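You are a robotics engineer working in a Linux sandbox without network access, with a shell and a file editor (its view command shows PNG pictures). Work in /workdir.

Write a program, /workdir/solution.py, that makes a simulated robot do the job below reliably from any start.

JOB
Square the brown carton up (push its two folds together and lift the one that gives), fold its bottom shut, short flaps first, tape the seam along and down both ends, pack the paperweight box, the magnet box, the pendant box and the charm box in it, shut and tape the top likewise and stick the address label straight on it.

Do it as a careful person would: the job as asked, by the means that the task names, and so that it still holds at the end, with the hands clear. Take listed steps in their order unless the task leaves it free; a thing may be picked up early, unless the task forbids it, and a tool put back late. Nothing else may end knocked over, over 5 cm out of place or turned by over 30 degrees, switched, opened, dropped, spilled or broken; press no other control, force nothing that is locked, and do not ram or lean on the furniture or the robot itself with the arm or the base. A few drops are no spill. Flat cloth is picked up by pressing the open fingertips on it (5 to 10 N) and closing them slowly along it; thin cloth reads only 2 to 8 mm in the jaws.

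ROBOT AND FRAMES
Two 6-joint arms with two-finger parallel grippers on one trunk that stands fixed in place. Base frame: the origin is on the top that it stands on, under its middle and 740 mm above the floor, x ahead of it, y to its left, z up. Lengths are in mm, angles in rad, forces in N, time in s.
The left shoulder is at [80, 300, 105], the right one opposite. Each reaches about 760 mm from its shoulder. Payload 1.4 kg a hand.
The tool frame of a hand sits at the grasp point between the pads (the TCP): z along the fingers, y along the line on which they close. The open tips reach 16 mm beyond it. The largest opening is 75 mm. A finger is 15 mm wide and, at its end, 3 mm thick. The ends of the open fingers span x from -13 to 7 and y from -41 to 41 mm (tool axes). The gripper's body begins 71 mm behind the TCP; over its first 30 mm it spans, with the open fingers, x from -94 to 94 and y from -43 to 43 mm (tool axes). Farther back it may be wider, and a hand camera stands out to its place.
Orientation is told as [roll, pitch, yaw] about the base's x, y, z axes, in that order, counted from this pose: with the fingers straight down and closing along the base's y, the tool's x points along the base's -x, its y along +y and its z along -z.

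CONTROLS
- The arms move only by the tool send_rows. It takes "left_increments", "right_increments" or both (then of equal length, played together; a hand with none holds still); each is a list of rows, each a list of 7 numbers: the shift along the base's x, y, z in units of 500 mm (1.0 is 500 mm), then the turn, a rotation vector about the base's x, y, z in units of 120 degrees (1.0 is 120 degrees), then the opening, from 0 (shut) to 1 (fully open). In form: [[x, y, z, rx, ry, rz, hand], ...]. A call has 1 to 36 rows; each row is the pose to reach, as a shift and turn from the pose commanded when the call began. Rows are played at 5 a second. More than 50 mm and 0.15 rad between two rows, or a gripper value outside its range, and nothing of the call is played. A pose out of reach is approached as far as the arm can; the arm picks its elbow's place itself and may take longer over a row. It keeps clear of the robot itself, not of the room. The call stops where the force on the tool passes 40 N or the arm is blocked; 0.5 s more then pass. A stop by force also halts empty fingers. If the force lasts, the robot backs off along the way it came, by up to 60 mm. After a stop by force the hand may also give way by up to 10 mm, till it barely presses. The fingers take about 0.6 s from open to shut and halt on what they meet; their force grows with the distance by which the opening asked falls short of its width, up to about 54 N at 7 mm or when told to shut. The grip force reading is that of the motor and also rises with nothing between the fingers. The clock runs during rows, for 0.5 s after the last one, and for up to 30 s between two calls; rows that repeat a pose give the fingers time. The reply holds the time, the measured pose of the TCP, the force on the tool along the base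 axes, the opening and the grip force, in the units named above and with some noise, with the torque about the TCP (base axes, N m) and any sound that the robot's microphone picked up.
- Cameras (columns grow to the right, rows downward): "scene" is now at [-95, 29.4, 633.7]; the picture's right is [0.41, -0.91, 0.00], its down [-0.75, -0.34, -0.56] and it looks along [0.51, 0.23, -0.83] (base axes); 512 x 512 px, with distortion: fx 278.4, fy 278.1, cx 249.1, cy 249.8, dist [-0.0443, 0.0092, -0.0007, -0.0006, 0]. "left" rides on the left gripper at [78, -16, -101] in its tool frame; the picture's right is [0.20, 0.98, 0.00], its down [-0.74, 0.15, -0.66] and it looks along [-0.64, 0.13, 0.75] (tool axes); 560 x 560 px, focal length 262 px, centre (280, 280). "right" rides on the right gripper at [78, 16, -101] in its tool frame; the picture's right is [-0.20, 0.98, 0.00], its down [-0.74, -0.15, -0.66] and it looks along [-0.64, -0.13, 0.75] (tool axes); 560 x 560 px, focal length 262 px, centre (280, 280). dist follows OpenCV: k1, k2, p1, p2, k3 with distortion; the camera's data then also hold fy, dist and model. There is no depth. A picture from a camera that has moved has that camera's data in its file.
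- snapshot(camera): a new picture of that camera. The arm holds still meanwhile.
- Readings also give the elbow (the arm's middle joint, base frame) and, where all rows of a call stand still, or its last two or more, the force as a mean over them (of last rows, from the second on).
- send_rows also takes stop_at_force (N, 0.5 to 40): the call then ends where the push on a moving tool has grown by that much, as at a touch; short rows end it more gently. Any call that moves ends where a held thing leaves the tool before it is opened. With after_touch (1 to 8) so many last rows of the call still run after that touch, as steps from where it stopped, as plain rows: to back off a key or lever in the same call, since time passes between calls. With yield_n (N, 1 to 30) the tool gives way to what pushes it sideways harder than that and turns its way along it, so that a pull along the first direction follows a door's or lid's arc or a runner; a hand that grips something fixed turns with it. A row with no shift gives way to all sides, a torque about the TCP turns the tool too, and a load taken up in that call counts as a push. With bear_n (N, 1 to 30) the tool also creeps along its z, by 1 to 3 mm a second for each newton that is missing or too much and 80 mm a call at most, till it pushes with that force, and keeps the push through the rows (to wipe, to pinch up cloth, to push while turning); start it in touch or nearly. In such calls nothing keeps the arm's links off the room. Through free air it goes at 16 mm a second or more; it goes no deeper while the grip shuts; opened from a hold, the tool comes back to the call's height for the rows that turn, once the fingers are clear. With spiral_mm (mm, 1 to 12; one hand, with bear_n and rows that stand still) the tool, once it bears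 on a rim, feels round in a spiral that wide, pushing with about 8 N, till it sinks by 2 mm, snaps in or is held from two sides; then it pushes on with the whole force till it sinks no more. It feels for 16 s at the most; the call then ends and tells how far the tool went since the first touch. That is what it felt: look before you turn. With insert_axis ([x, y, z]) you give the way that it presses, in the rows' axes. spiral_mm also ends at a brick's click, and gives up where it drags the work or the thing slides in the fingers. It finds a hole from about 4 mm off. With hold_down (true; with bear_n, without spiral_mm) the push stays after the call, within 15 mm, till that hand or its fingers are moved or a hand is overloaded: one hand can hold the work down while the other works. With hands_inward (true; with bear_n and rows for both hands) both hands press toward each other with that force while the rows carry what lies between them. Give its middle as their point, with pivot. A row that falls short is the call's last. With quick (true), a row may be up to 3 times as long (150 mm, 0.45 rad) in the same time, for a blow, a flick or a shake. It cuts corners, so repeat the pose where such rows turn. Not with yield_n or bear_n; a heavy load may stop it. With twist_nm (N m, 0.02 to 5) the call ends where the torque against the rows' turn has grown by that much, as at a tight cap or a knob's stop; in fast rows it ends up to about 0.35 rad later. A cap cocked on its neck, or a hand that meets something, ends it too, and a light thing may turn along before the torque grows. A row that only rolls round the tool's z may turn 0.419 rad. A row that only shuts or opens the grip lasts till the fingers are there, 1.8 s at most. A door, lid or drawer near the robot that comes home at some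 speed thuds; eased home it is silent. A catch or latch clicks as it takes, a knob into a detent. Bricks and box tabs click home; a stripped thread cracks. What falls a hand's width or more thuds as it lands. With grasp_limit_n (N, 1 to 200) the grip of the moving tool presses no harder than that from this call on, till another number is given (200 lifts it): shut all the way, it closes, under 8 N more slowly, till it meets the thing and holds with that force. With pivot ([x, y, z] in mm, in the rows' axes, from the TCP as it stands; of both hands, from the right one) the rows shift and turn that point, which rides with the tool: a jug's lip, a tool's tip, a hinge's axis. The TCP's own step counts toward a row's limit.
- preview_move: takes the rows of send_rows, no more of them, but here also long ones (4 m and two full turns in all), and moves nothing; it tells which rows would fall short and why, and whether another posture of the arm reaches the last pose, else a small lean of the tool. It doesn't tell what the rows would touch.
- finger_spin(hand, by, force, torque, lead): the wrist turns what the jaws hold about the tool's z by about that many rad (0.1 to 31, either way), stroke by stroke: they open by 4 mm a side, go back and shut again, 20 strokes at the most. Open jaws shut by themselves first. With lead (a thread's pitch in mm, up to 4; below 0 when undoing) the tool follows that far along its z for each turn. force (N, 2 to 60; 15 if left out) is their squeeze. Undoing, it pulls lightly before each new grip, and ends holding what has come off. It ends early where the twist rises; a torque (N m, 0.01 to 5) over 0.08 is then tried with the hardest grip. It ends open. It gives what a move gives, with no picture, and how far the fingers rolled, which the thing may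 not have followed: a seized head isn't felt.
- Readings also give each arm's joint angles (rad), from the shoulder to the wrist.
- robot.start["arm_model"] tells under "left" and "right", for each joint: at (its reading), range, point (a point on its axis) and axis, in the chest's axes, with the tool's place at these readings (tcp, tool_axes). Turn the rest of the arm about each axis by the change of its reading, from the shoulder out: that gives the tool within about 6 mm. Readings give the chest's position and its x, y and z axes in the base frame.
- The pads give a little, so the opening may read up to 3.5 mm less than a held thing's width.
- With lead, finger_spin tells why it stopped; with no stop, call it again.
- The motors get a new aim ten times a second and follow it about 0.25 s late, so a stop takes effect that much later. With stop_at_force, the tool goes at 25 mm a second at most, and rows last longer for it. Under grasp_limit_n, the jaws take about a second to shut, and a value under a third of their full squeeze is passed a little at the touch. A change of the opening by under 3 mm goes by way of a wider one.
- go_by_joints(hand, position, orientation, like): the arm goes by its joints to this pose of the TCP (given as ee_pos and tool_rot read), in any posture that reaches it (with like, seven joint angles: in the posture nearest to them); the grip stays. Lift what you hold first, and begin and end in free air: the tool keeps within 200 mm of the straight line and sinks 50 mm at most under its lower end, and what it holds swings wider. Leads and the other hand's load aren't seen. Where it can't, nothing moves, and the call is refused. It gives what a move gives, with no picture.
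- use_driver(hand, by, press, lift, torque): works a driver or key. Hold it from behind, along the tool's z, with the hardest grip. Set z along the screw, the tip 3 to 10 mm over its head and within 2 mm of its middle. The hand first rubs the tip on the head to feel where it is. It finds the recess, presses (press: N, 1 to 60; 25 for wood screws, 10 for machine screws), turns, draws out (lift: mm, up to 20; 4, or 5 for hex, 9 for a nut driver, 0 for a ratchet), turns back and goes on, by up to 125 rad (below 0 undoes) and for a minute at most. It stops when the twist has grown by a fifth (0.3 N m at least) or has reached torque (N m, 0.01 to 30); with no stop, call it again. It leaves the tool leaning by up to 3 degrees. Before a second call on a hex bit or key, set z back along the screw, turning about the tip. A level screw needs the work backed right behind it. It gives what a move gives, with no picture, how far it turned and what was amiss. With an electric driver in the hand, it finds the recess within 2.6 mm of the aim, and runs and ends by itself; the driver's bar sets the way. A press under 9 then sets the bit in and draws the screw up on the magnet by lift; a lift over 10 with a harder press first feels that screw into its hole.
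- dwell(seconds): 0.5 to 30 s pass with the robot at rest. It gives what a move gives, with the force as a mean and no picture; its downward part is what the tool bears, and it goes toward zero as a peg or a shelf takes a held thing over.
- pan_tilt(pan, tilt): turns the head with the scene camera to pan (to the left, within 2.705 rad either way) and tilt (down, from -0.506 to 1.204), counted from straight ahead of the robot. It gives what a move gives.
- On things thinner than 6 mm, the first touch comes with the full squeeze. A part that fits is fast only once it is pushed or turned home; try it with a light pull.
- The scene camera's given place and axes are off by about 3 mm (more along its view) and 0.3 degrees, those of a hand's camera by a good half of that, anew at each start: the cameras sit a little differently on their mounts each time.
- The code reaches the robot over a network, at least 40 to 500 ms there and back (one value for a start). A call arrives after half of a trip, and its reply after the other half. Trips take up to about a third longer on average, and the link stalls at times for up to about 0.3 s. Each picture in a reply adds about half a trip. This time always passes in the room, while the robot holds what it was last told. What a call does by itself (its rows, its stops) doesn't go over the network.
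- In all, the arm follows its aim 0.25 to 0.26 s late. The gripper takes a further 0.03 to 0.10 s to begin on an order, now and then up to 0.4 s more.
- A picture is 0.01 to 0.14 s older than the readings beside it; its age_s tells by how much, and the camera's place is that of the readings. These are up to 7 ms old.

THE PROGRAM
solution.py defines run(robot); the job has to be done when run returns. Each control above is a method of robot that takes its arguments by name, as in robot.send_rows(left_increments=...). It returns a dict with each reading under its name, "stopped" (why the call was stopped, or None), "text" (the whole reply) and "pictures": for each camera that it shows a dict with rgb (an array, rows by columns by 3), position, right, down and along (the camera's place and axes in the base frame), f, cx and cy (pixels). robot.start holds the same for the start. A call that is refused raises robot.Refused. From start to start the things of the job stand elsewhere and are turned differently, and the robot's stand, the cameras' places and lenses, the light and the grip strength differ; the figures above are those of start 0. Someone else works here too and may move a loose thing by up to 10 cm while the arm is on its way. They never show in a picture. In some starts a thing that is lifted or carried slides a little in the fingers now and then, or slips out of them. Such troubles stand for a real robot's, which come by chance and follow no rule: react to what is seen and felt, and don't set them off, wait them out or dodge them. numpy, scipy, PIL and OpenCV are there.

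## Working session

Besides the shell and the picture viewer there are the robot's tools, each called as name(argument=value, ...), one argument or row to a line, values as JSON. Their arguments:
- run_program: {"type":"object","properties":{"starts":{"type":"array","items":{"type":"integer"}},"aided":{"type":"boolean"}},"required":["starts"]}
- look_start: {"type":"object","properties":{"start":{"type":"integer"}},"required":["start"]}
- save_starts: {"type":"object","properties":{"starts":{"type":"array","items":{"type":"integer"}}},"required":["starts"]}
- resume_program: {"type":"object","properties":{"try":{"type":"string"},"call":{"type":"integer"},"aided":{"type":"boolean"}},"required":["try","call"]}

Start 0 reads:
time: 0.0
left_ee_pos: [397.7, 295.2, 112.2]
left_tool_rot: [-0.009, 0.014, 0.002]
left_ft_force: [0.6, 0.2, 0.6]
left_torque: [0.0, -0.01, -0.01]
left_gripper_width: 75.1
left_finger_force: 0.1
left_joint angles: [0.009, 0.442, 0.0, 1.337, 1.375, 1.562, 0.01]
left_elbow: [194.2, 299.8, 345.0]
right_ee_pos: [396.5, -295.7, 118.7]
right_tool_rot: [0.007, 0.033, -0.002]
right_ft_force: [0.1, -0.1, 0.1]
right_torque: [0.0, 0.03, 0.01]
right_gripper_width: 75.0
right_finger_force: 0.1
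right_joint angles: [0.009, 0.459, 0.0, 1.29, 1.426, 1.564, 0.01]
right_elbow: [197.0, -301.1, 344.4]
chest position: [0.2, 0.1, 105.2]
chest axes: [[1.0, 0.0, 0.0], [0.0, 1.0, 0.0], [0.0, 0.0, 1.0]]
head pan, tilt: [0.424, 0.972]
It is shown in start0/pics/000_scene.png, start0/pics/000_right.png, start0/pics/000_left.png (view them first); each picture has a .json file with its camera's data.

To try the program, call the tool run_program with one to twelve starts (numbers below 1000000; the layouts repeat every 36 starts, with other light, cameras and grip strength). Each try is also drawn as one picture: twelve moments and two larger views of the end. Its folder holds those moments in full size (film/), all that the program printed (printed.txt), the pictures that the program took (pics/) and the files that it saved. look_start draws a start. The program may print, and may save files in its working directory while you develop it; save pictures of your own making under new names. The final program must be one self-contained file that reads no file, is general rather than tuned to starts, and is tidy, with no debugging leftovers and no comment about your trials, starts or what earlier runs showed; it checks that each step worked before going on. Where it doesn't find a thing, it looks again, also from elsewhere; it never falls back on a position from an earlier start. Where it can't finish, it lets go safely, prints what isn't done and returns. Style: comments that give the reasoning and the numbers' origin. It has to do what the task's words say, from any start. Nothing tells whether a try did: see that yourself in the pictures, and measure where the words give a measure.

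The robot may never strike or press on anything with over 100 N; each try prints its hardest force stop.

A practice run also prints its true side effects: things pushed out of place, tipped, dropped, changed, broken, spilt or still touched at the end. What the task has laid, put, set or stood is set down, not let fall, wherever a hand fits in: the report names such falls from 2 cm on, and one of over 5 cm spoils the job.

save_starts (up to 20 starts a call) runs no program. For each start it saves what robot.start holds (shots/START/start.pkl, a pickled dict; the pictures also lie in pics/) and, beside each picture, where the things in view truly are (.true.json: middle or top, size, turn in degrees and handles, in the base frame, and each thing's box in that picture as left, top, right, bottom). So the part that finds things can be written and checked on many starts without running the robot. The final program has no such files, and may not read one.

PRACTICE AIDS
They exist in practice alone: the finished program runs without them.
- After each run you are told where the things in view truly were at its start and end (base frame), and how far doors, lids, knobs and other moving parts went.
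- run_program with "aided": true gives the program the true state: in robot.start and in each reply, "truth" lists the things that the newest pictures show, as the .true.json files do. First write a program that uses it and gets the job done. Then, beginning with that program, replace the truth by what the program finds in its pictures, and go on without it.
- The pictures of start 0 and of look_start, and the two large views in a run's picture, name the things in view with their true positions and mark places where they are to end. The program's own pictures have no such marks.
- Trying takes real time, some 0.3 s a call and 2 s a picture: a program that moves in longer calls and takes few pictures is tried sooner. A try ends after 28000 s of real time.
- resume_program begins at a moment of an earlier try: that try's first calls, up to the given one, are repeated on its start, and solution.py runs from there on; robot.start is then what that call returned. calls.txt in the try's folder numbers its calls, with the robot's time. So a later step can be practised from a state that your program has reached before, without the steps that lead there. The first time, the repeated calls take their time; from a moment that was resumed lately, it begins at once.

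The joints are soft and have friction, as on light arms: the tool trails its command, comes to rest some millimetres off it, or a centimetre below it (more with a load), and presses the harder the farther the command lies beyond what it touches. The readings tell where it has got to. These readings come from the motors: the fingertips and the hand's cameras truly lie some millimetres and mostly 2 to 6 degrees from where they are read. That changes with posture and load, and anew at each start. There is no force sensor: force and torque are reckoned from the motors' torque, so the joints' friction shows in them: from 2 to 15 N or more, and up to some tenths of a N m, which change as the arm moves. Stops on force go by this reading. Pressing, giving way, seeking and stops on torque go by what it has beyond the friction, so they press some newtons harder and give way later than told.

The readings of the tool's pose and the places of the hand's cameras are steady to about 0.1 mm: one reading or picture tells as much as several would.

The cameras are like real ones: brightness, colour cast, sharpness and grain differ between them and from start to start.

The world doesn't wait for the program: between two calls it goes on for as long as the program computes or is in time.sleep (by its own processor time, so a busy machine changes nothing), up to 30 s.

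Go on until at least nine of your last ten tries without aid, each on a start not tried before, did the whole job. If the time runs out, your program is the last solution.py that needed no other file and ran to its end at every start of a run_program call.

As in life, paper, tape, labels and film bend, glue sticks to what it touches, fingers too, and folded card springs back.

```bash
cd /workdir; ls -laR . | head -60; nproc; free -g; python3 --version; python3 -c "import numpy, scipy, cv2, PIL; print(numpy.__version__, scipy.__version__, cv2.__version__, PIL.__version__)"; pip list 2>/dev/null | head -50
```

```text
.:
total 16
drwxr-xr-x  4 agent agent 4096 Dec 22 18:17 .
drwxr-xr-x 22 root  root  4096 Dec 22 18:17 ..
drwxr-xr-x  2 agent agent 4096 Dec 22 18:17 pics
drwxr-xr-x  3 agent agent 4096 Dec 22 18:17 start0

./pics:
total 8
drwxr-xr-x 2 agent agent 4096 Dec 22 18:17 .
drwxr-xr-x 4 agent agent 4096 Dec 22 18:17 ..

./start0:
total 12
drwxr-xr-x 3 agent agent 4096 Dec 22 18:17 .
drwxr-xr-x 4 agent agent 4096 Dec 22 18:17 ..
drwxr-xr-x 2 agent agent 4096 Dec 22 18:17 pics

./start0/pics:
total 1080
drwxr-xr-x 2 agent agent   4096 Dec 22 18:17 .
drwxr-xr-x 3 agent agent   4096 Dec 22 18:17 ..
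-rw-r--r-- 1 agent agent    196 Jan  1  1970 000_left.json
-rw-r--r-- 1 agent agent 364444 Jan  1  1970 000_left.png
-rw-r--r-- 1 agent agent    195 Jan  1  1970 000_right.json
-rw-r--r-- 1 agent agent 338033 Jan  1  1970 000_right.png
-rw-r--r-- 1 agent agent    271 Jan  1  1970 000_scene.json
-rw-r--r-- 1 agent agent 378624 Jan  1  1970 000_scene.png
2
               total        used        free      shared  buff/cache   available
Mem:               3           0           3           0           0           3
Swap:              0           0           0
Python 3.13.15
2.3.5 1.16.1 4.12.0 12.3.0
```

View /workdir/start0/pics/000_scene.png

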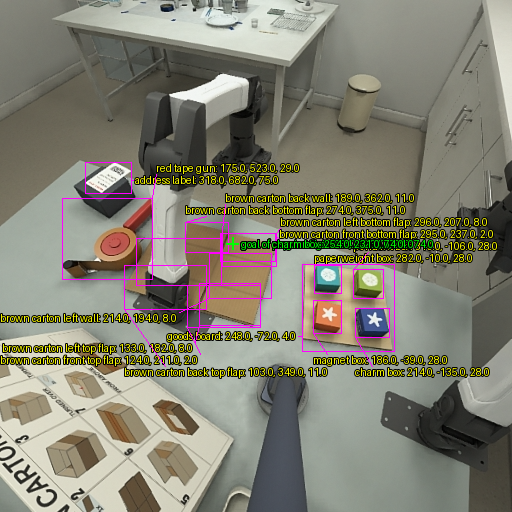

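View /workdir/start0/pics/000_right.png

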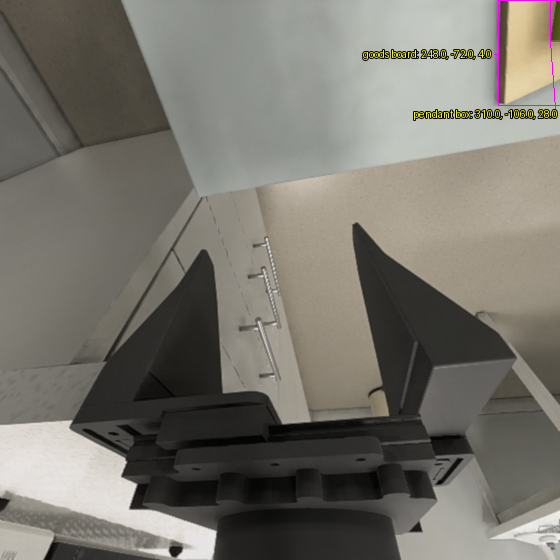

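View /workdir/start0/pics/000_left.png

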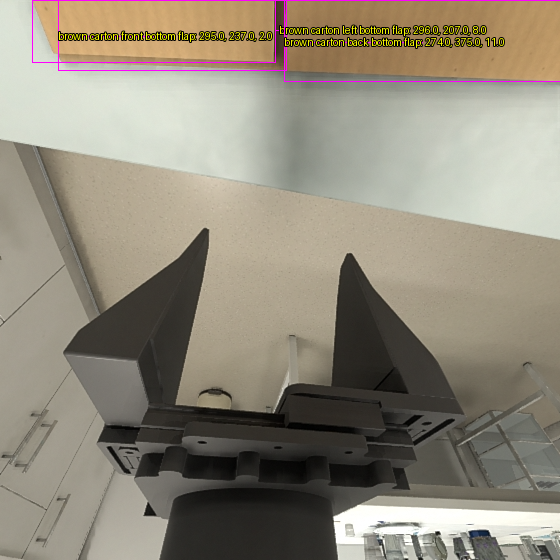

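save_starts(
  starts=[0,1,2,3,4,5,6,7,8,9,10,11,12,13,14,15,16,17,18,19],
)

```text
shots/0: start.pkl, pics/000_scene.true.json, pics/000_right.true.json, pics/000_left.true.json
shots/1: start.pkl, pics/000_scene.true.json, pics/000_right.true.json, pics/000_left.true.json
shots/2: start.pkl, pics/000_scene.true.json, pics/000_right.true.json, pics/000_left.true.json
shots/3: start.pkl, pics/000_scene.true.json, pics/000_right.true.json, pics/000_left.true.json
shots/4: start.pkl, pics/000_scene.true.json, pics/000_right.true.json, pics/000_left.true.json
shots/5: start.pkl, pics/000_scene.true.json, pics/000_right.true.json, pics/000_left.true.json
shots/6: start.pkl, pics/000_scene.true.json, pics/000_right.true.json, pics/000_left.true.json
shots/7: start.pkl, pics/000_scene.true.json, pics/000_right.true.json, pics/000_left.true.json
shots/8: start.pkl, pics/000_scene.true.json, pics/000_right.true.json, pics/000_left.true.json
shots/9: start.pkl, pics/000_scene.true.json, pics/000_right.true.json, pics/000_left.true.json
shots/10: start.pkl, pics/000_scene.true.json, pics/000_right.true.json, pics/000_left.true.json
shots/11: start.pkl, pics/000_scene.true.json, pics/000_right.true.json, pics/000_left.true.json
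shots/12: start.pkl, pics/000_scene.true.json, pics/000_right.true.json, pics/000_left.true.json
shots/13: start.pkl, pics/000_scene.true.json, pics/000_right.true.json, pics/000_left.true.json
shots/14: start.pkl, pics/000_scene.true.json, pics/000_right.true.json, pics/000_left.true.json
shots/15: start.pkl, pics/000_scene.true.json, pics/000_right.true.json, pics/000_left.true.json
shots/16: start.pkl, pics/000_scene.true.json, pics/000_right.true.json, pics/000_left.true.json
shots/17: start.pkl, pics/000_scene.true.json, pics/000_right.true.json, pics/000_left.true.json
shots/18: start.pkl, pics/000_scene.true.json, pics/000_right.true.json, pics/000_left.true.json
shots/19: start.pkl, pics/000_scene.true.json, pics/000_right.true.json, pics/000_left.true.json
```

```bash
cd /workdir; cat start0/pics/*.json; ls -R shots | head -40
```

```text
{"position": [321.9, 280.3, 213.9], "right": [-0.2058, 0.9785, -0.0058], "down": [0.7461, 0.1607, 0.6461], "along": [0.6332, 0.1286, -0.7632], "f": 262.1, "cx": 280.0, "cy": 280.0, "age_s": 0.034}{"position": [322.9, -280.2, 222.9], "right": [0.2045, 0.9789, 0.001], "down": [0.7593, -0.1594, 0.6309], "along": [0.6178, -0.1283, -0.7759], "f": 262.1, "cx": 280.0, "cy": 280.0, "age_s": 0.04}{"position": [-95.0, 29.4, 633.7], "right": [0.4121, -0.9111, 0.0], "down": [-0.753, -0.3406, -0.5631], "along": [0.513, 0.232, -0.8264], "f": 278.4, "cx": 249.1, "cy": 249.8, "fy": 278.1, "dist": [-0.0443, 0.0092, -0.0007, -0.0006, 0], "model": "radial", "age_s": 0.039}shots:
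0
1
10
11
12
13
14
15
16
17
18
19
2
3
4
5
6
7
8
9

shots/0:
pics
start.pkl

shots/0/pics:
000_left.json
000_left.png
000_left.true.json
000_right.json
000_right.png
000_right.true.json
000_scene.json
000_scene.png
000_scene.true.json

shots/1:
pics
start.pkl
```

```bash
cd /workdir; python3 -c "
import json,pickle
print(json.dumps(json.load(open('shots/0/pics/000_scene.true.json')),indent=None))
s=pickle.load(open('shots/0/start.pkl','rb'))
for k,v in s.items():
    if k=='pictures':
        for c,p in v.items(): print(c,{a:(b if a!='rgb' else b.shape) for a,b in p.items()})
    else: print(k,':',v)
"
```

```text
{"time_s": 0.0, "things": [{"name": "paperweight box", "centre": [282.0, -10.0, 28.0], "size": [54.0, 54.0, 40.0], "yaw": -160.0, "tilt": 0, "foot_top_z": [8.0, 48.0], "box": [314, 265, 341, 293]}, {"name": "brown carton inside", "top": [254.0, 231.0, 74.0], "size": [188.0, 128.0], "yaw": 99.0}, {"name": "magnet box", "centre": [186.0, -39.0, 28.0], "size": [54.0, 54.0, 40.0], "yaw": -168.0, "tilt": 0, "foot_top_z": [8.0, 48.0], "box": [313, 300, 341, 333]}, {"name": "pendant box", "centre": [310.0, -106.0, 28.0], "size": [54.0, 54.0, 40.0], "yaw": -165.0, "tilt": 0, "foot_top_z": [8.0, 48.0], "box": [353, 269, 383, 298]}, {"name": "charm box", "centre": [214.0, -135.0, 28.0], "size": [54.0, 54.0, 40.0], "yaw": -157.0, "tilt": 0, "foot_top_z": [8.0, 48.0], "box": [355, 308, 389, 337]}, {"name": "address label", "centre": [318.0, 682.0, 75.0], "size": [76.0, 114.0, 0.0], "yaw": 81.0, "tilt": 0, "foot_top_z": [75.0, 76.0], "box": [85, 162, 131, 193]}, {"name": "brown carton front bottom flap", "centre": [295.0, 237.0, 2.0], "handles": [[327.0, 209.0, 2.0]], "moves": "turns", "axis": [0.15, -0.99, 0.0], "pivot": [260.0, 232.0, 2.0], "now": 0.0, "shut_open": [90.0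, 0.0], "box": [220, 233, 275, 261]}, {"name": "brown carton left bottom flap", "centre": [296.0, 207.0, 8.0], "handles": [[319.0, 233.0, 9.0]], "moves": "turns", "axis": [-0.15, 0.99, 0.03], "pivot": [260.0, 201.0, 8.0], "now": 0.0, "shut_open": [90.0, 0.0], "box": [222, 233, 276, 266]}, {"name": "brown carton back bottom flap", "centre": [274.0, 375.0, 11.0], "handles": [[296.0, 411.0, 11.0]], "moves": "turns", "axis": [-0.15, 0.99, 0.0], "pivot": [239.0, 370.0, 11.0], "now": 0.0, "shut_open": [90.0, 0.0], "box": [185, 222, 228, 252]}, {"name": "brown carton left wall", "centre": [214.0, 194.0, 8.0], "moves": "turns", "axis": [0.99, 0.15, 0.0], "pivot": [204.0, 263.0, 9.0], "now": 2.0, "shut_open": [90.0, 0.0], "box": [209, 253, 271, 298]}, {"name": "brown carton back wall", "centre": [189.0, 362.0, 11.0], "moves": "turns", "axis": [0.99, 0.15, 0.0], "pivot": [174.0, 461.0, 9.0], "now": 178.0, "shut_open": [90.0, 0.0], "box": [136, 238, 221, 285]}, {"name": "goods board", "centre": [248.0, -72.0, 4.0], "size": [200.0, 200.0, 8.0], "yaw": -163.0, "tilt": 0, "foot_top_z": [0.0, 8.0], "box": [302, 264, 394, 351]}, {"name": "brown carton left top flap", "centre": [133.0, 182.0, 8.0], "handles": [[106.0, 178.0, 8.0]], "moves": "turns", "axis": [0.15, -0.99, -0.03], "pivot": [168.0, 187.0, 8.0], "now": 0.0, "shut_open": [90.0, 0.0], "box": [199, 283, 260, 325]}, {"name": "brown carton front top flap", "centre": [124.0, 211.0, 2.0], "handles": [[97.0, 207.0, 2.0]], "moves": "turns", "axis": [-0.15, 0.99, 0.0], "pivot": [160.0, 216.0, 2.0], "now": 0.0, "shut_open": [90.0, 0.0], "box": [187, 285, 260, 327]}, {"name": "brown carton back top flap", "centre": [103.0, 349.0, 11.0], "handles": [[77.0, 345.0, 11.0]], "moves": "turns", "axis": [0.15, -0.99, 0.0], "pivot": [139.0, 355.0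, 11.0], "now": 0.0, "shut_open": [90.0, 0.0], "box": [124, 265, 206, 309]}, {"name": "red tape gun", "centre": [175.0, 523.0, 29.0], "size": [307.0, 125.0, 58.0], "yaw": 176.0, "tilt": 0, "foot_top_z": [0.0, 58.0], "handles": [[270.0, 534.0, 29.0]], "box": [62, 198, 152, 279]}]}
stopped : None
text : time: 0.0
left_ee_pos: [397.7, 295.2, 112.2]
left_tool_rot: [-0.009, 0.014, 0.002]
left_ft_force: [0.6, 0.2, 0.6]
left_torque: [0.0, -0.01, -0.01]
left_gripper_width: 75.1
left_finger_force: 0.1
left_joint angles: [0.009, 0.442, 0.0, 1.337, 1.375, 1.562, 0.01]
left_elbow: [194.2, 299.8, 345.0]
right_ee_pos: [396.5, -295.7, 118.7]
right_tool_rot: [0.007, 0.033, -0.002]
right_ft_force: [0.1, -0.1, 0.1]
right_torque: [0.0, 0.03, 0.01]
right_gripper_width: 75.0
right_finger_force: 0.1
right_joint angles: [0.009, 0.459, 0.0, 1.29, 1.426, 1.564, 0.01]
right_elbow: [197.0, -301.1, 344.4]
chest position: [0.2, 0.1, 105.2]
chest axes: [[1.0, 0.0, 0.0], [0.0, 1.0, 0.0], [0.0, 0.0, 1.0]]
head pan, tilt: [0.424, 0.972]
time : 0.0
left_ee_pos : [397.7, 295.2, 112.2]
left_tool_rot : [-0.009, 0.014, 0.002]
left_ft_force : [0.6, 0.2, 0.6]
left_torque : [0.0, -0.01, -0.01]
left_gripper_width : 75.1
left_finger_force : 0.1
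left_joint angles : [0.009, 0.442, 0.0, 1.337, 1.375, 1.562, 0.01]
left_elbow : [194.2, 299.8, 345.0]
right_ee_pos : [396.5, -295.7, 118.7]
right_tool_rot : [0.007, 0.033, -0.002]
right_ft_force : [0.1, -0.1, 0.1]
right_torque : [0.0, 0.03, 0.01]
right_gripper_width : 75.0
right_finger_force : 0.1
right_joint angles : [0.009, 0.459, 0.0, 1.29, 1.426, 1.564, 0.01]
right_elbow : [197.0, -301.1, 344.4]
chest position : [0.2, 0.1, 105.2]
chest axes : [[1.0, 0.0, 0.0], [0.0, 1.0, 0.0], [0.0, 0.0, 1.0]]
head pan, tilt : [0.424, 0.972]
scene {'position': array([-95. ,  29.4, 633.7]), 'right': array([ 0.4121, -0.9111,  0.    ]), 'down': array([-0.753 , -0.3406, -0.5631]), 'along': array([ 0.513 ,  0.232 , -0.8264]), 'f': 278.4, 'cx': 249.1, 'cy': 249.8, 'fy': 278.1, 'dist': array([-0.0443,  0.0092, -0.0007, -0.0006,  0.    ]), 'model': 'radial', 'age_s': 0.039, 'rgb': (512, 512, 3)}
right {'position': array([ 322.9, -280.2,  222.9]), 'right': array([0.2045, 0.9789, 0.001 ]), 'down': array([ 0.7593, -0.1594,  0.6309]), 'along': array([ 0.6178, -0.1283, -0.7759]), 'f': 262.1, 'cx': 280.0, 'cy': 280.0, 'age_s': 0.04, 'rgb': (560, 560, 3)}
left {'position': array([321.9, 280.3, 213.9]), 'right': array([-0.2058,  0.9785, -0.0058]), 'down': array([0.7461, 0.1607, 0.6461]), 'along': array([ 0.6332,  0.1286, -0.7632]), 'f': 262.1, 'cx': 280.0, 'cy': 280.0, 'age_s': 0.034, 'rgb': (560, 560, 3)}
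arm_model : {'left': {'at': [0.0082, 0.44139, 0.0, 1.33727, 1.37602, 1.56207, 0.0103], 'range': [[-2.58309, 3.01942], [-1.53589, 2.05949], [0.0, 0.0], [0.03491, 3.05433], [-1.53589, 1.53589], [0.03491, 3.10669], [-2.05949, 2.05949]], 'point': [[60.0, 300.0, -40.9], [80.0, 299.8, 0.0], [80.0, 299.8, 0.0], [192.8, 298.9, 238.7], [444.9, 296.8, 246.8], [483.4, 296.5, 172.3], [443.4, 296.5, 137.5]], 'axis': [[0.0, 0.0, -1.0], [0.0082, 1.0, 0.0], [0.0, 0.0, 0.0], [0.0082, 1.0, 0.0], [0.0082, 1.0, 0.0], [0.9999, -0.0082, -0.0132], [0.0133, 0.0086, 0.9999]], 'slides': [False, False, False, False, False, False, False], 'tcp': [397.7, 295.3, 7.2], 'tool_axes': [[-0.9999, -0.0021, 0.0133], [-0.0022, 1.0, -0.0085], [-0.0133, -0.0086, -0.9999]]}, 'right': {'at': [0.00785, 0.45902, 0.0, 1.28927, 1.42663, 1.56294, 0.0103], 'range': [[-2.58309, 3.01942], [-1.53589, 2.05949], [0.0, 0.0], [0.03491, 3.05433], [-1.53589, 1.53589], [0.03491, 3.10669], [-2.05949, 2.05949]], 'point': [[60.0, -300.0, -40.9], [80.0, -299.8, 0.0], [80.0, -299.8, 0.0], [197.0, -298.9, 236.7], [448.7, -296.9, 252.5], [485.7, -296.6, 177.3], [445.1, -296.7, 143.3]], 'axis': [[0.0, 0.0, 1.0], [-0.0079, 1.0, 0.0], [0.0, 0.0, 0.0], [-0.0079, 1.0, 0.0], [-0.0079, 1.0, 0.0], [-0.9994, -0.0079, 0.0332], [-0.0333, 0.0075, -0.9994]], 'slides': [False, False, False, False, False, False, False], 'tcp': [396.7, -295.6, 13.8], 'tool_axes': [[-0.9994, 0.0024, 0.0333], [0.0027, 1.0, 0.0075], [-0.0333, 0.0075, -0.9994]]}}
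```

```bash
cd /workdir; python3 -c "
from PIL import Image
im=Image.new('RGB',(512*4,512*3))
for i in range(12):
    im.paste(Image.open(f'shots/{i}/pics/000_scene.png'),(512*(i%4),512*(i//4)))
im.save('pics/m0.png')
Image.open('shots/0/pics/000_scene.png').resize((1280,1280),Image.LANCZOS).save('pics/s0.png')
"
```

```text
(no output)
```

View /workdir/pics/m0.png

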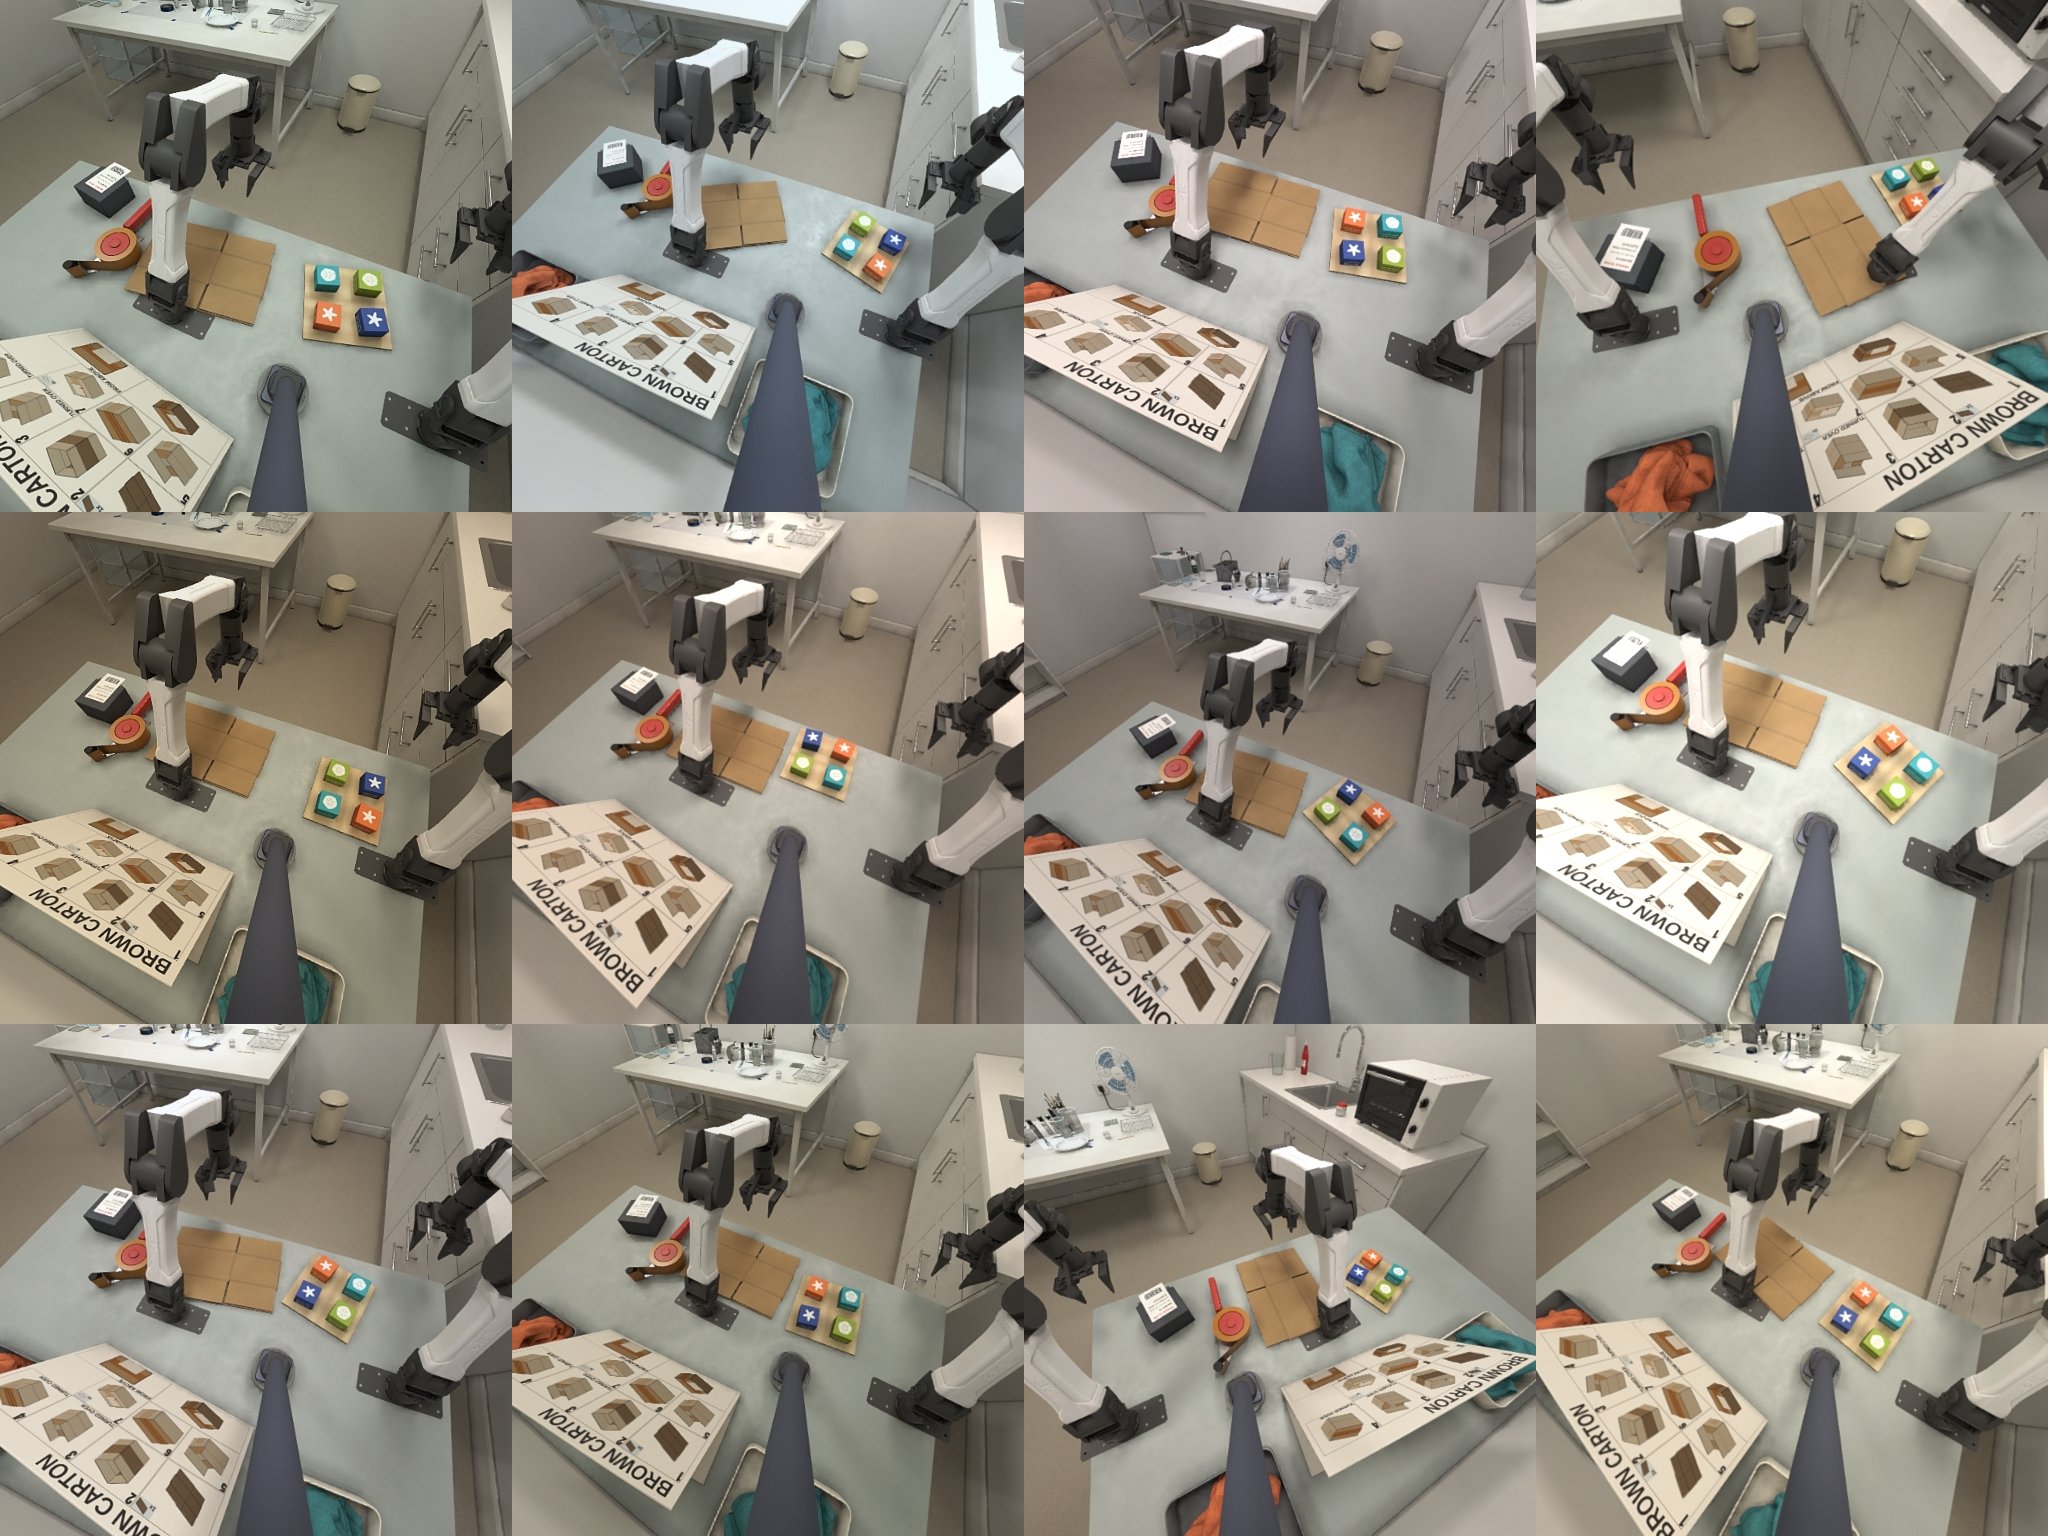

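View /workdir/pics/s0.png

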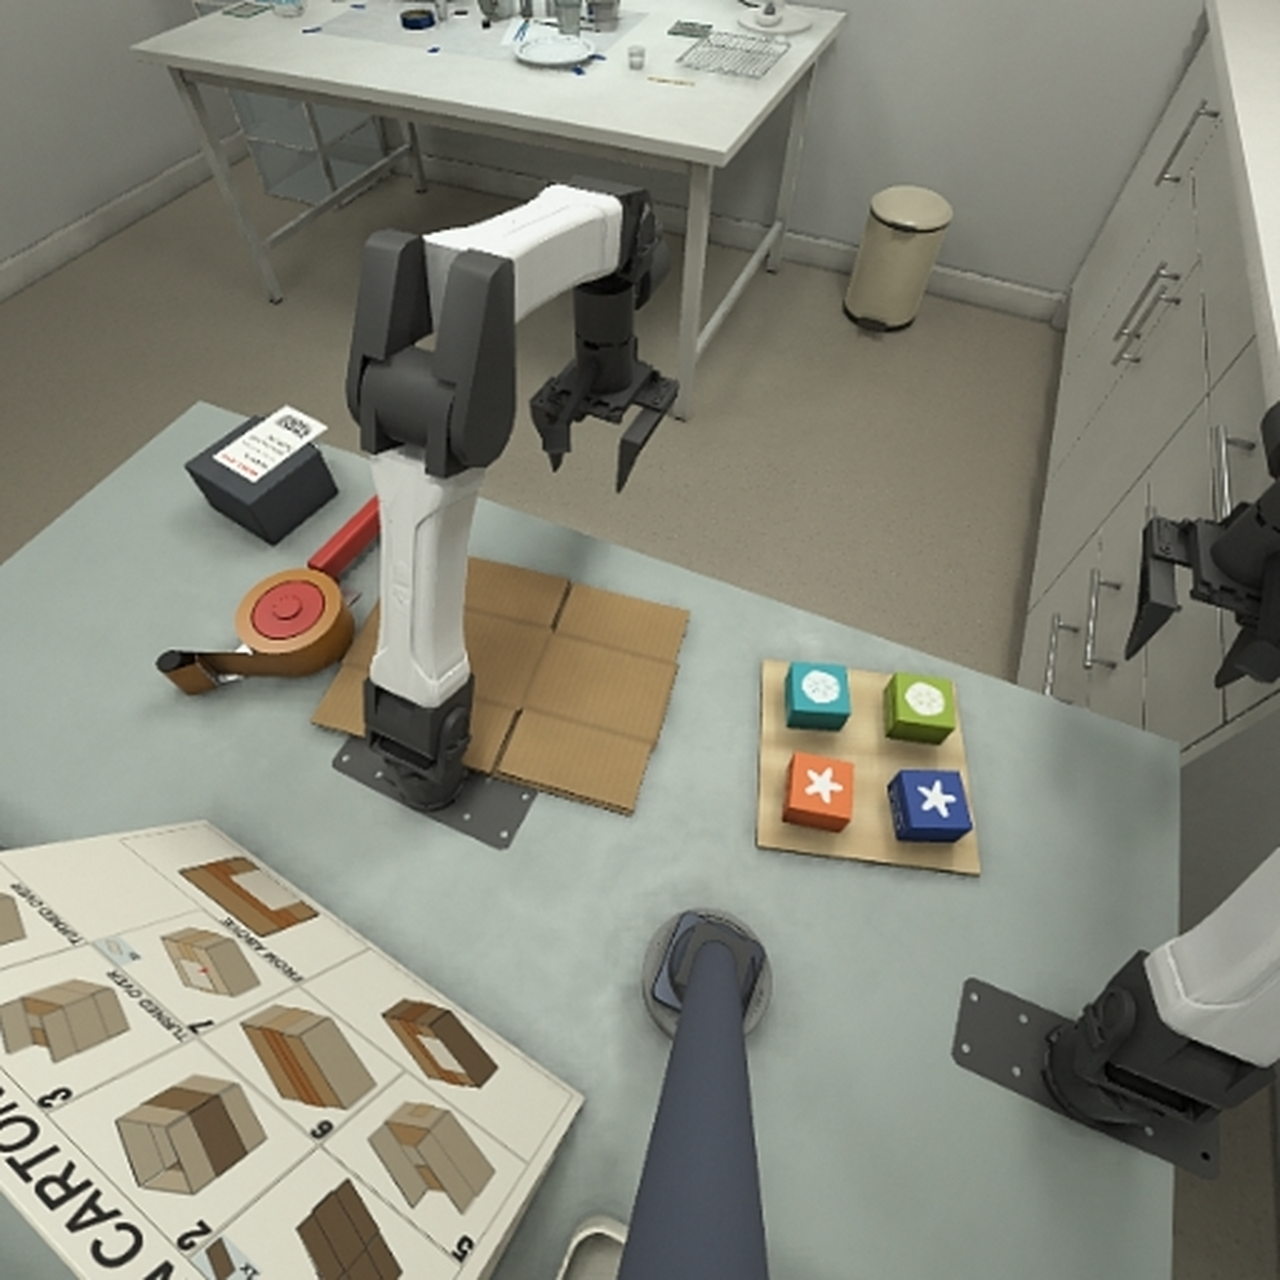

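save_starts(
  starts=[20,21,22,23,24,25,26,27,28,29,30,31,32,33,34,35,36,37,38,39],
)

```text
shots/20: start.pkl, pics/000_scene.true.json, pics/000_right.true.json, pics/000_left.true.json
shots/21: start.pkl, pics/000_scene.true.json, pics/000_right.true.json, pics/000_left.true.json
shots/22: start.pkl, pics/000_scene.true.json, pics/000_right.true.json, pics/000_left.true.json
shots/23: start.pkl, pics/000_scene.true.json, pics/000_right.true.json, pics/000_left.true.json
shots/24: start.pkl, pics/000_scene.true.json, pics/000_right.true.json, pics/000_left.true.json
shots/25: start.pkl, pics/000_scene.true.json, pics/000_right.true.json, pics/000_left.true.json
shots/26: start.pkl, pics/000_scene.true.json, pics/000_right.true.json, pics/000_left.true.json
shots/27: start.pkl, pics/000_scene.true.json, pics/000_right.true.json, pics/000_left.true.json
shots/28: start.pkl, pics/000_scene.true.json, pics/000_right.true.json, pics/000_left.true.json
shots/29: start.pkl, pics/000_scene.true.json, pics/000_right.true.json, pics/000_left.true.json
shots/30: start.pkl, pics/000_scene.true.json, pics/000_right.true.json, pics/000_left.true.json
shots/31: start.pkl, pics/000_scene.true.json, pics/000_right.true.json, pics/000_left.true.json
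shots/32: start.pkl, pics/000_scene.true.json, pics/000_right.true.json, pics/000_left.true.json
shots/33: start.pkl, pics/000_scene.true.json, pics/000_right.true.json, pics/000_left.true.json
shots/34: start.pkl, pics/000_scene.true.json, pics/000_right.true.json, pics/000_left.true.json
shots/35: start.pkl, pics/000_scene.true.json, pics/000_right.true.json, pics/000_left.true.json
shots/36: start.pkl, pics/000_scene.true.json, pics/000_right.true.json, pics/000_left.true.json
shots/37: start.pkl, pics/000_scene.true.json, pics/000_right.true.json, pics/000_left.true.json
shots/38: start.pkl, pics/000_scene.true.json, pics/000_right.true.json, pics/000_left.true.json
shots/39: start.pkl, pics/000_scene.true.json, pics/000_right.true.json, pics/000_left.true.json
```

```bash
cd /workdir; cat > tab.py <<'E'
import json,pickle,numpy as np
for i in range(40):
    T={}
    for c in ['scene','left','right']:
        for t in json.load(open(f'shots/{i}/pics/000_{c}.true.json'))['things']: T[t['name']]=t
    s=pickle.load(open(f'shots/{i}/start.pkl','rb'))
    def f(n):
        t=T.get(n)
        if t is None: return '-'
        p=t.get('centre',t.get('top'))
        return f"({p[0]:.0f},{p[1]:.0f},{p[2]:.0f}) {t.get('yaw',0):.0f}"
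    w=[ (k.replace('brown carton ',''),t['now']) for k,t in T.items() if 'wall' in k]
    print(i,'C',f('brown carton inside'),T.get('brown carton inside',{}).get('size'),'G',f('red tape gun'),'L',f('address label'),'B',f('goods board'),T['magnet box']['size'] if 'magnet box' in T else '',w,s['head pan, tilt'],s['chest position'],s['pictures']['scene']['position'])
E
python3 tab.py
```

```text
0 C (254,231,74) 99 [188.0, 128.0] G (175,523,29) 176 L (318,682,75) 81 B (248,-72,4) -163 [54.0, 54.0, 40.0] [('left wall', 2.0), ('back wall', 178.0)] [0.424, 0.972] [0.2, 0.1, 105.2] [-95.   29.4 633.7]
1 C (307,225,74) 119 [188.0, 128.0] G (254,518,29) -178 L (277,712,75) 128 B (277,-170,4) -107 [54.0, 54.0, 40.0] [('left wall', 2.0), ('back wall', 178.0)] [0.38, 1.15] [-0.1, -0.1, 105.2] [-104.7   22.1  622.1]
2 C (346,175,74) 94 [188.0, 128.0] G (224,468,29) -176 L (319,660,75) 121 B (302,-94,4) 102 [54.0, 54.0, 40.0] [('back wall', 178.0), ('left wall', 2.0)] [0.398, 1.105] [0.1, 0.1, 104.9] [-102.1   24.3  624.9]
3 C (233,-157,74) -169 [188.0, 128.0] G (227,92,29) -177 L (239,286,75) 65 B (267,-506,4) -174 [54.0, 54.0, 40.0] [('back wall', 178.0)] [-0.236, 1.145] [0.0, -0.3, 105.1] [-101.8  -13.9  622.3]
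4 C (272,210,74) 90 [188.0, 128.0] G (192,535,29) 180 L (258,675,75) 90 B (210,-145,4) -91 [54.0, 54.0, 40.0] [('back wall', 178.0), ('left wall', 2.0)] [0.387, 1.072] [-0.1, -0.2, 105.0] [-99.8  24.6 627. ]
5 C (269,225,74) 92 [188.0, 128.0] G (175,533,29) -179 L (282,682,75) 85 B (284,-1,4) 2 [54.0, 54.0, 40.0] [('back wall', 178.0), ('left wall', 2.0)] [0.443, 1.073] [0.1, -0.3, 104.9] [-101.4   27.9  626.9]
6 C (268,227,74) 97 [188.0, 128.0] G (174,530,29) -173 L (247,696,75) 72 B (262,-33,4) -23 [54.0, 54.0, 40.0] [('left wall', 2.0), ('back wall', 178.0)] [0.489, 0.904] [0.2, -0.2, 104.9] [-93.6  35.4 638.8]
7 C (297,210,74) 92 [188.0, 128.0] G (187,518,29) 175 L (243,685,75) 84 B (233,-108,4) 65 [54.0, 54.0, 40.0] [('back wall', 178.0), ('left wall', 2.0)] [0.433, 1.159] [0.1, 0.0, 105.1] [-106.5   24.8  621.5]
8 C (293,163,74) 99 [188.0, 128.0] G (200,472,29) 176 L (308,623,75) 89 B (251,-95,4) 74 [54.0, 54.0, 40.0] [('back wall', 178.0), ('left wall', 2.0)] [0.342, 1.052] [-0.1, 0.0, 105.0] [-97.4  22.2 628.3]
9 C (279,205,74) 91 [188.0, 128.0] G (180,514,29) -178 L (266,705,75) 108 B (212,-32,4) 96 [54.0, 54.0, 40.0] [('back wall', 178.0), ('left wall', 2.0)] [0.473, 1.023] [0.1, -0.0, 104.8] [-99.2  31.1 630.3]
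10 C (319,-189,74) 176 [188.0, 128.0] G (219,-23,29) 174 L (331,150,75) 105 B - [54.0, 54.0, 40.0] [('left wall', 2.0), ('back wall', 178.0)] [-0.445, 0.942] [-0.1, -0.1, 105.0] [-94.  -31.5 635.9]
11 C (244,206,74) 77 [188.0, 128.0] G (130,521,29) -178 L (237,704,75) 82 B (190,-58,4) 79 [54.0, 54.0, 40.0] [('back wall', 178.0), ('left wall', 2.0)] [0.557, 1.045] [0.1, 0.1, 105.0] [-103.3   35.3  628.7]
12 C (272,210,74) 90 [188.0, 128.0] G (192,535,29) 180 L (258,675,75) 90 B (253,-38,4) 79 [54.0, 54.0, 40.0] [('back wall', 178.0), ('left wall', 2.0)] [0.518, 1.101] [0.1, -0.0, 105.0] [-105.3   31.3  625. ]
13 C (292,-181,74) 98 [188.0, 128.0] G (208,115,29) -175 L (277,312,75) 121 B - [54.0, 54.0, 40.0] [('left wall', 2.0), ('back wall', 178.0)] [-0.262, 0.883] [0.0, 0.0, 104.9] [-86.2 -19.8 640.3]
14 C (272,210,74) 90 [188.0, 128.0] G (192,535,29) 180 L (258,675,75) 90 B (176,-37,4) -179 [54.0, 54.0, 40.0] [('back wall', 178.0), ('left wall', 2.0)] [0.532, 1.077] [0.0, 0.0, 105.1] [-104.3   32.9  626.6]
15 C (279,216,74) 98 [188.0, 128.0] G (175,518,29) 175 L (256,685,75) 99 B (243,-76,4) -166 [54.0, 54.0, 40.0] [('back wall', 178.0), ('left wall', 2.0)] [0.496, 0.983] [-0.1, 0.1, 105.1] [-97.8  33.6 632.9]
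16 C (302,-388,74) 87 [188.0, 128.0] G (242,-15,29) 180 L (308,125,75) 90 B - [54.0, 54.0, 40.0] [('back wall', 178.0), ('left wall', 2.0)] [-0.469, 1.093] [-0.0, 0.0, 104.7] [-103.2  -28.8  625.6]
17 C (384,217,74) 100 [188.0, 128.0] G (299,517,29) -176 L (298,688,75) 72 B (214,-33,4) -178 [54.0, 54.0, 40.0] [('back wall', 178.0), ('left wall', 2.0)] [0.463, 0.942] [-0.1, -0.0, 104.8] [-94.5  32.6 635.9]
18 C (290,201,74) 71 [188.0, 128.0] G - L (251,690,75) 100 B (244,-94,4) -68 [54.0, 54.0, 40.0] [('back wall', 178.0), ('left wall', 2.0)] [0.45, 0.923] [0.2, -0.0, 104.9] [-93.2  32.4 637.3]
19 C (284,143,74) 101 [188.0, 128.0] G (214,436,29) -178 L (242,586,75) 76 B (257,-150,4) 156 [54.0, 54.0, 40.0] [('back wall', 178.0), ('left wall', 2.0)] [0.401, 1.031] [-0.1, 0.1, 104.9] [-97.7  26.4 629.6]
20 C (270,225,74) 106 [188.0, 128.0] G (224,533,29) -175 L (221,691,75) 85 B (191,-71,4) 105 [54.0, 54.0, 40.0] [('left wall', 2.0), ('back wall', 178.0)] [0.532, 1.121] [0.1, -0.0, 105.0] [-106.8   31.3  623.9]
21 C (317,215,74) 101 [188.0, 128.0] G (302,518,29) -177 L (346,689,75) 82 B (354,-43,4) -107 [54.0, 54.0, 40.0] [('back wall', 178.0), ('left wall', 2.0)] [0.396, 1.079] [-0.0, -0.1, 105.1] [-100.4   24.9  626.5]
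22 C (282,-338,74) 82 [188.0, 128.0] G (225,-15,29) 180 L (324,129,75) 85 B - [54.0, 54.0, 40.0] [('back wall', 178.0), ('left wall', 2.0)] [-0.49, 0.848] [-0.1, -0.0, 105.0] [-91.  -36.9 643. ]
23 C (305,196,74) 76 [188.0, 128.0] G (169,523,29) -180 L (306,704,75) 101 B (230,-54,4) -173 [54.0, 54.0, 40.0] [('back wall', 178.0), ('left wall', 2.0)] [0.482, 0.915] [0.1, -0.1, 104.9] [-93.9  34.7 637.9]
24 C (271,214,74) 102 [188.0, 128.0] G (194,521,29) -168 L (302,705,75) 84 B (229,-134,4) -167 [54.0, 54.0, 40.0] [('left wall', 2.0), ('back wall', 178.0)] [0.41, 1.131] [0.1, 0.1, 105.0] [-104.1   24.3  623.2]
25 C (264,166,74) 98 [188.0, 128.0] G (189,509,29) -178 L (274,691,75) 99 B (207,-115,4) -172 [54.0, 54.0, 40.0] [('back wall', 178.0), ('left wall', 2.0)] [0.401, 0.979] [0.0, 0.1, 105.1] [-94.7  27.8 633.2]
26 C (272,210,74) 90 [188.0, 128.0] G (192,535,29) 180 L (258,675,75) 90 B (263,-83,4) 73 [54.0, 54.0, 40.0] [('back wall', 178.0), ('left wall', 2.0)] [0.457, 1.004] [0.0, -0.1, 105.1] [-97.7  30.7 631.6]
27 C (248,231,74) 92 [188.0, 128.0] G (165,537,29) -179 L (312,691,75) 94 B (182,-68,4) -2 [54.0, 54.0, 40.0] [('back wall', 178.0), ('left wall', 2.0)] [0.48, 1.079] [0.1, 0.0, 105.2] [-102.8   29.8  626.5]
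28 C (235,188,74) 103 [188.0, 128.0] G (152,472,29) 177 L (230,631,75) 58 B (249,-68,4) -90 [54.0, 54.0, 40.0] [('back wall', 178.0), ('left wall', 2.0)] [0.466, 1.026] [0.0, 0.0, 105.1] [-99.3  30.5 630. ]
29 C (322,-340,74) 90 [188.0, 128.0] G (242,-15,29) 180 L (308,125,75) 90 B - [54.0, 54.0, 40.0] [('left wall', 2.0), ('back wall', 178.0)] [-0.428, 0.892] [-0.2, 0.0, 105.0] [-90.8 -31.5 639.6]
30 C (284,191,74) 74 [188.0, 128.0] G (209,521,29) 174 L (197,679,75) 89 B (244,-59,4) -115 [54.0, 54.0, 40.0] [('back wall', 178.0), ('left wall', 2.0)] [0.464, 0.993] [-0.0, -0.0, 105.0] [-97.3  31.3 632.3]
31 C (241,210,74) 91 [188.0, 128.0] G (191,519,29) -177 L (219,705,75) 93 B (260,-116,4) -53 [54.0, 54.0, 40.0] [('back wall', 178.0), ('left wall', 2.0)] [0.469, 1.079] [-0.0, 0.1, 105.2] [-102.2   29.3  626. ]
32 C (273,-322,74) 129 [188.0, 128.0] G (254,-20,29) -175 L (324,153,75) 90 B - [54.0, 54.0, 40.0] [('left wall', 2.0), ('back wall', 178.0)] [-0.449, 0.976] [0.1, -0.0, 105.1] [-95.9 -30.8 633.4]
33 C (242,202,74) 92 [188.0, 128.0] G (188,516,29) 171 L (209,712,75) 109 B (229,-85,4) -157 [54.0, 54.0, 40.0] [('back wall', 178.0), ('left wall', 2.0)] [0.51, 1.11] [-0.1, 0.1, 105.0] [-105.5   30.5  624.5]
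34 C (252,348,74) 173 [188.0, 128.0] G (212,504,29) 179 L (231,680,75) 75 B (252,-120,4) -159 [54.0, 54.0, 40.0] [('left wall', 2.0), ('back wall', 178.0)] [0.394, 0.979] [-0.1, -0.0, 104.9] [-94.5  27.4 633.3]
35 C (304,192,74) 76 [188.0, 128.0] G (192,520,29) -175 L (250,705,75) 101 B (234,-76,4) 146 [54.0, 54.0, 40.0] [('back wall', 178.0), ('left wall', 2.0)] [0.466, 0.92] [-0.0, -0.1, 104.9] [-93.5  33.5 637.6]
36 C (254,231,74) 99 [188.0, 128.0] G (175,523,29) 176 L (318,682,75) 81 B (248,-72,4) -163 [54.0, 54.0, 40.0] [('left wall', 2.0), ('back wall', 178.0)] [0.452, 1.035] [0.1, 0.1, 105.0] [-99.3  29.4 629.3]
37 C (307,225,74) 119 [188.0, 128.0] G (254,518,29) -178 L (277,712,75) 128 B (277,-170,4) -107 [54.0, 54.0, 40.0] [('left wall', 2.0), ('back wall', 178.0)] [0.36, 0.927] [-0.1, -0.0, 105.0] [-90.7  26.1 637. ]
38 C (346,175,74) 94 [188.0, 128.0] G (224,468,29) -176 L (319,660,75) 121 B (302,-94,4) 102 [54.0, 54.0, 40.0] [('back wall', 178.0), ('left wall', 2.0)] [0.396, 0.848] [-0.0, 0.2, 105.0] [-87.8  30.1 643. ]
39 C (233,-157,74) -169 [188.0, 128.0] G (227,92,29) -177 L (239,286,75) 65 B (267,-506,4) -174 [54.0, 54.0, 40.0] [('back wall', 178.0)] [-0.208, 1.093] [-0.1, -0.2, 105.0] [-97.8 -13.2 625.6]
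```

```bash
cd /workdir; python3 -c "
from PIL import Image, ImageDraw
for k,L in enumerate([[13,16,17,18,21,22],[28,29,32,34,10,3]]):
  im=Image.new('RGB',(640*3,640*2))
  for j,i in enumerate(L):
    a=Image.open(f'shots/{i}/pics/000_scene.png').resize((640,640),Image.LANCZOS); ImageDraw.Draw(a).text((5,5),str(i),fill=(255,0,0))
    im.paste(a,(640*(j%3),640*(j//3)))
  im.save(f'pics/m{k}.png')
"
```

```text
(no output)
```

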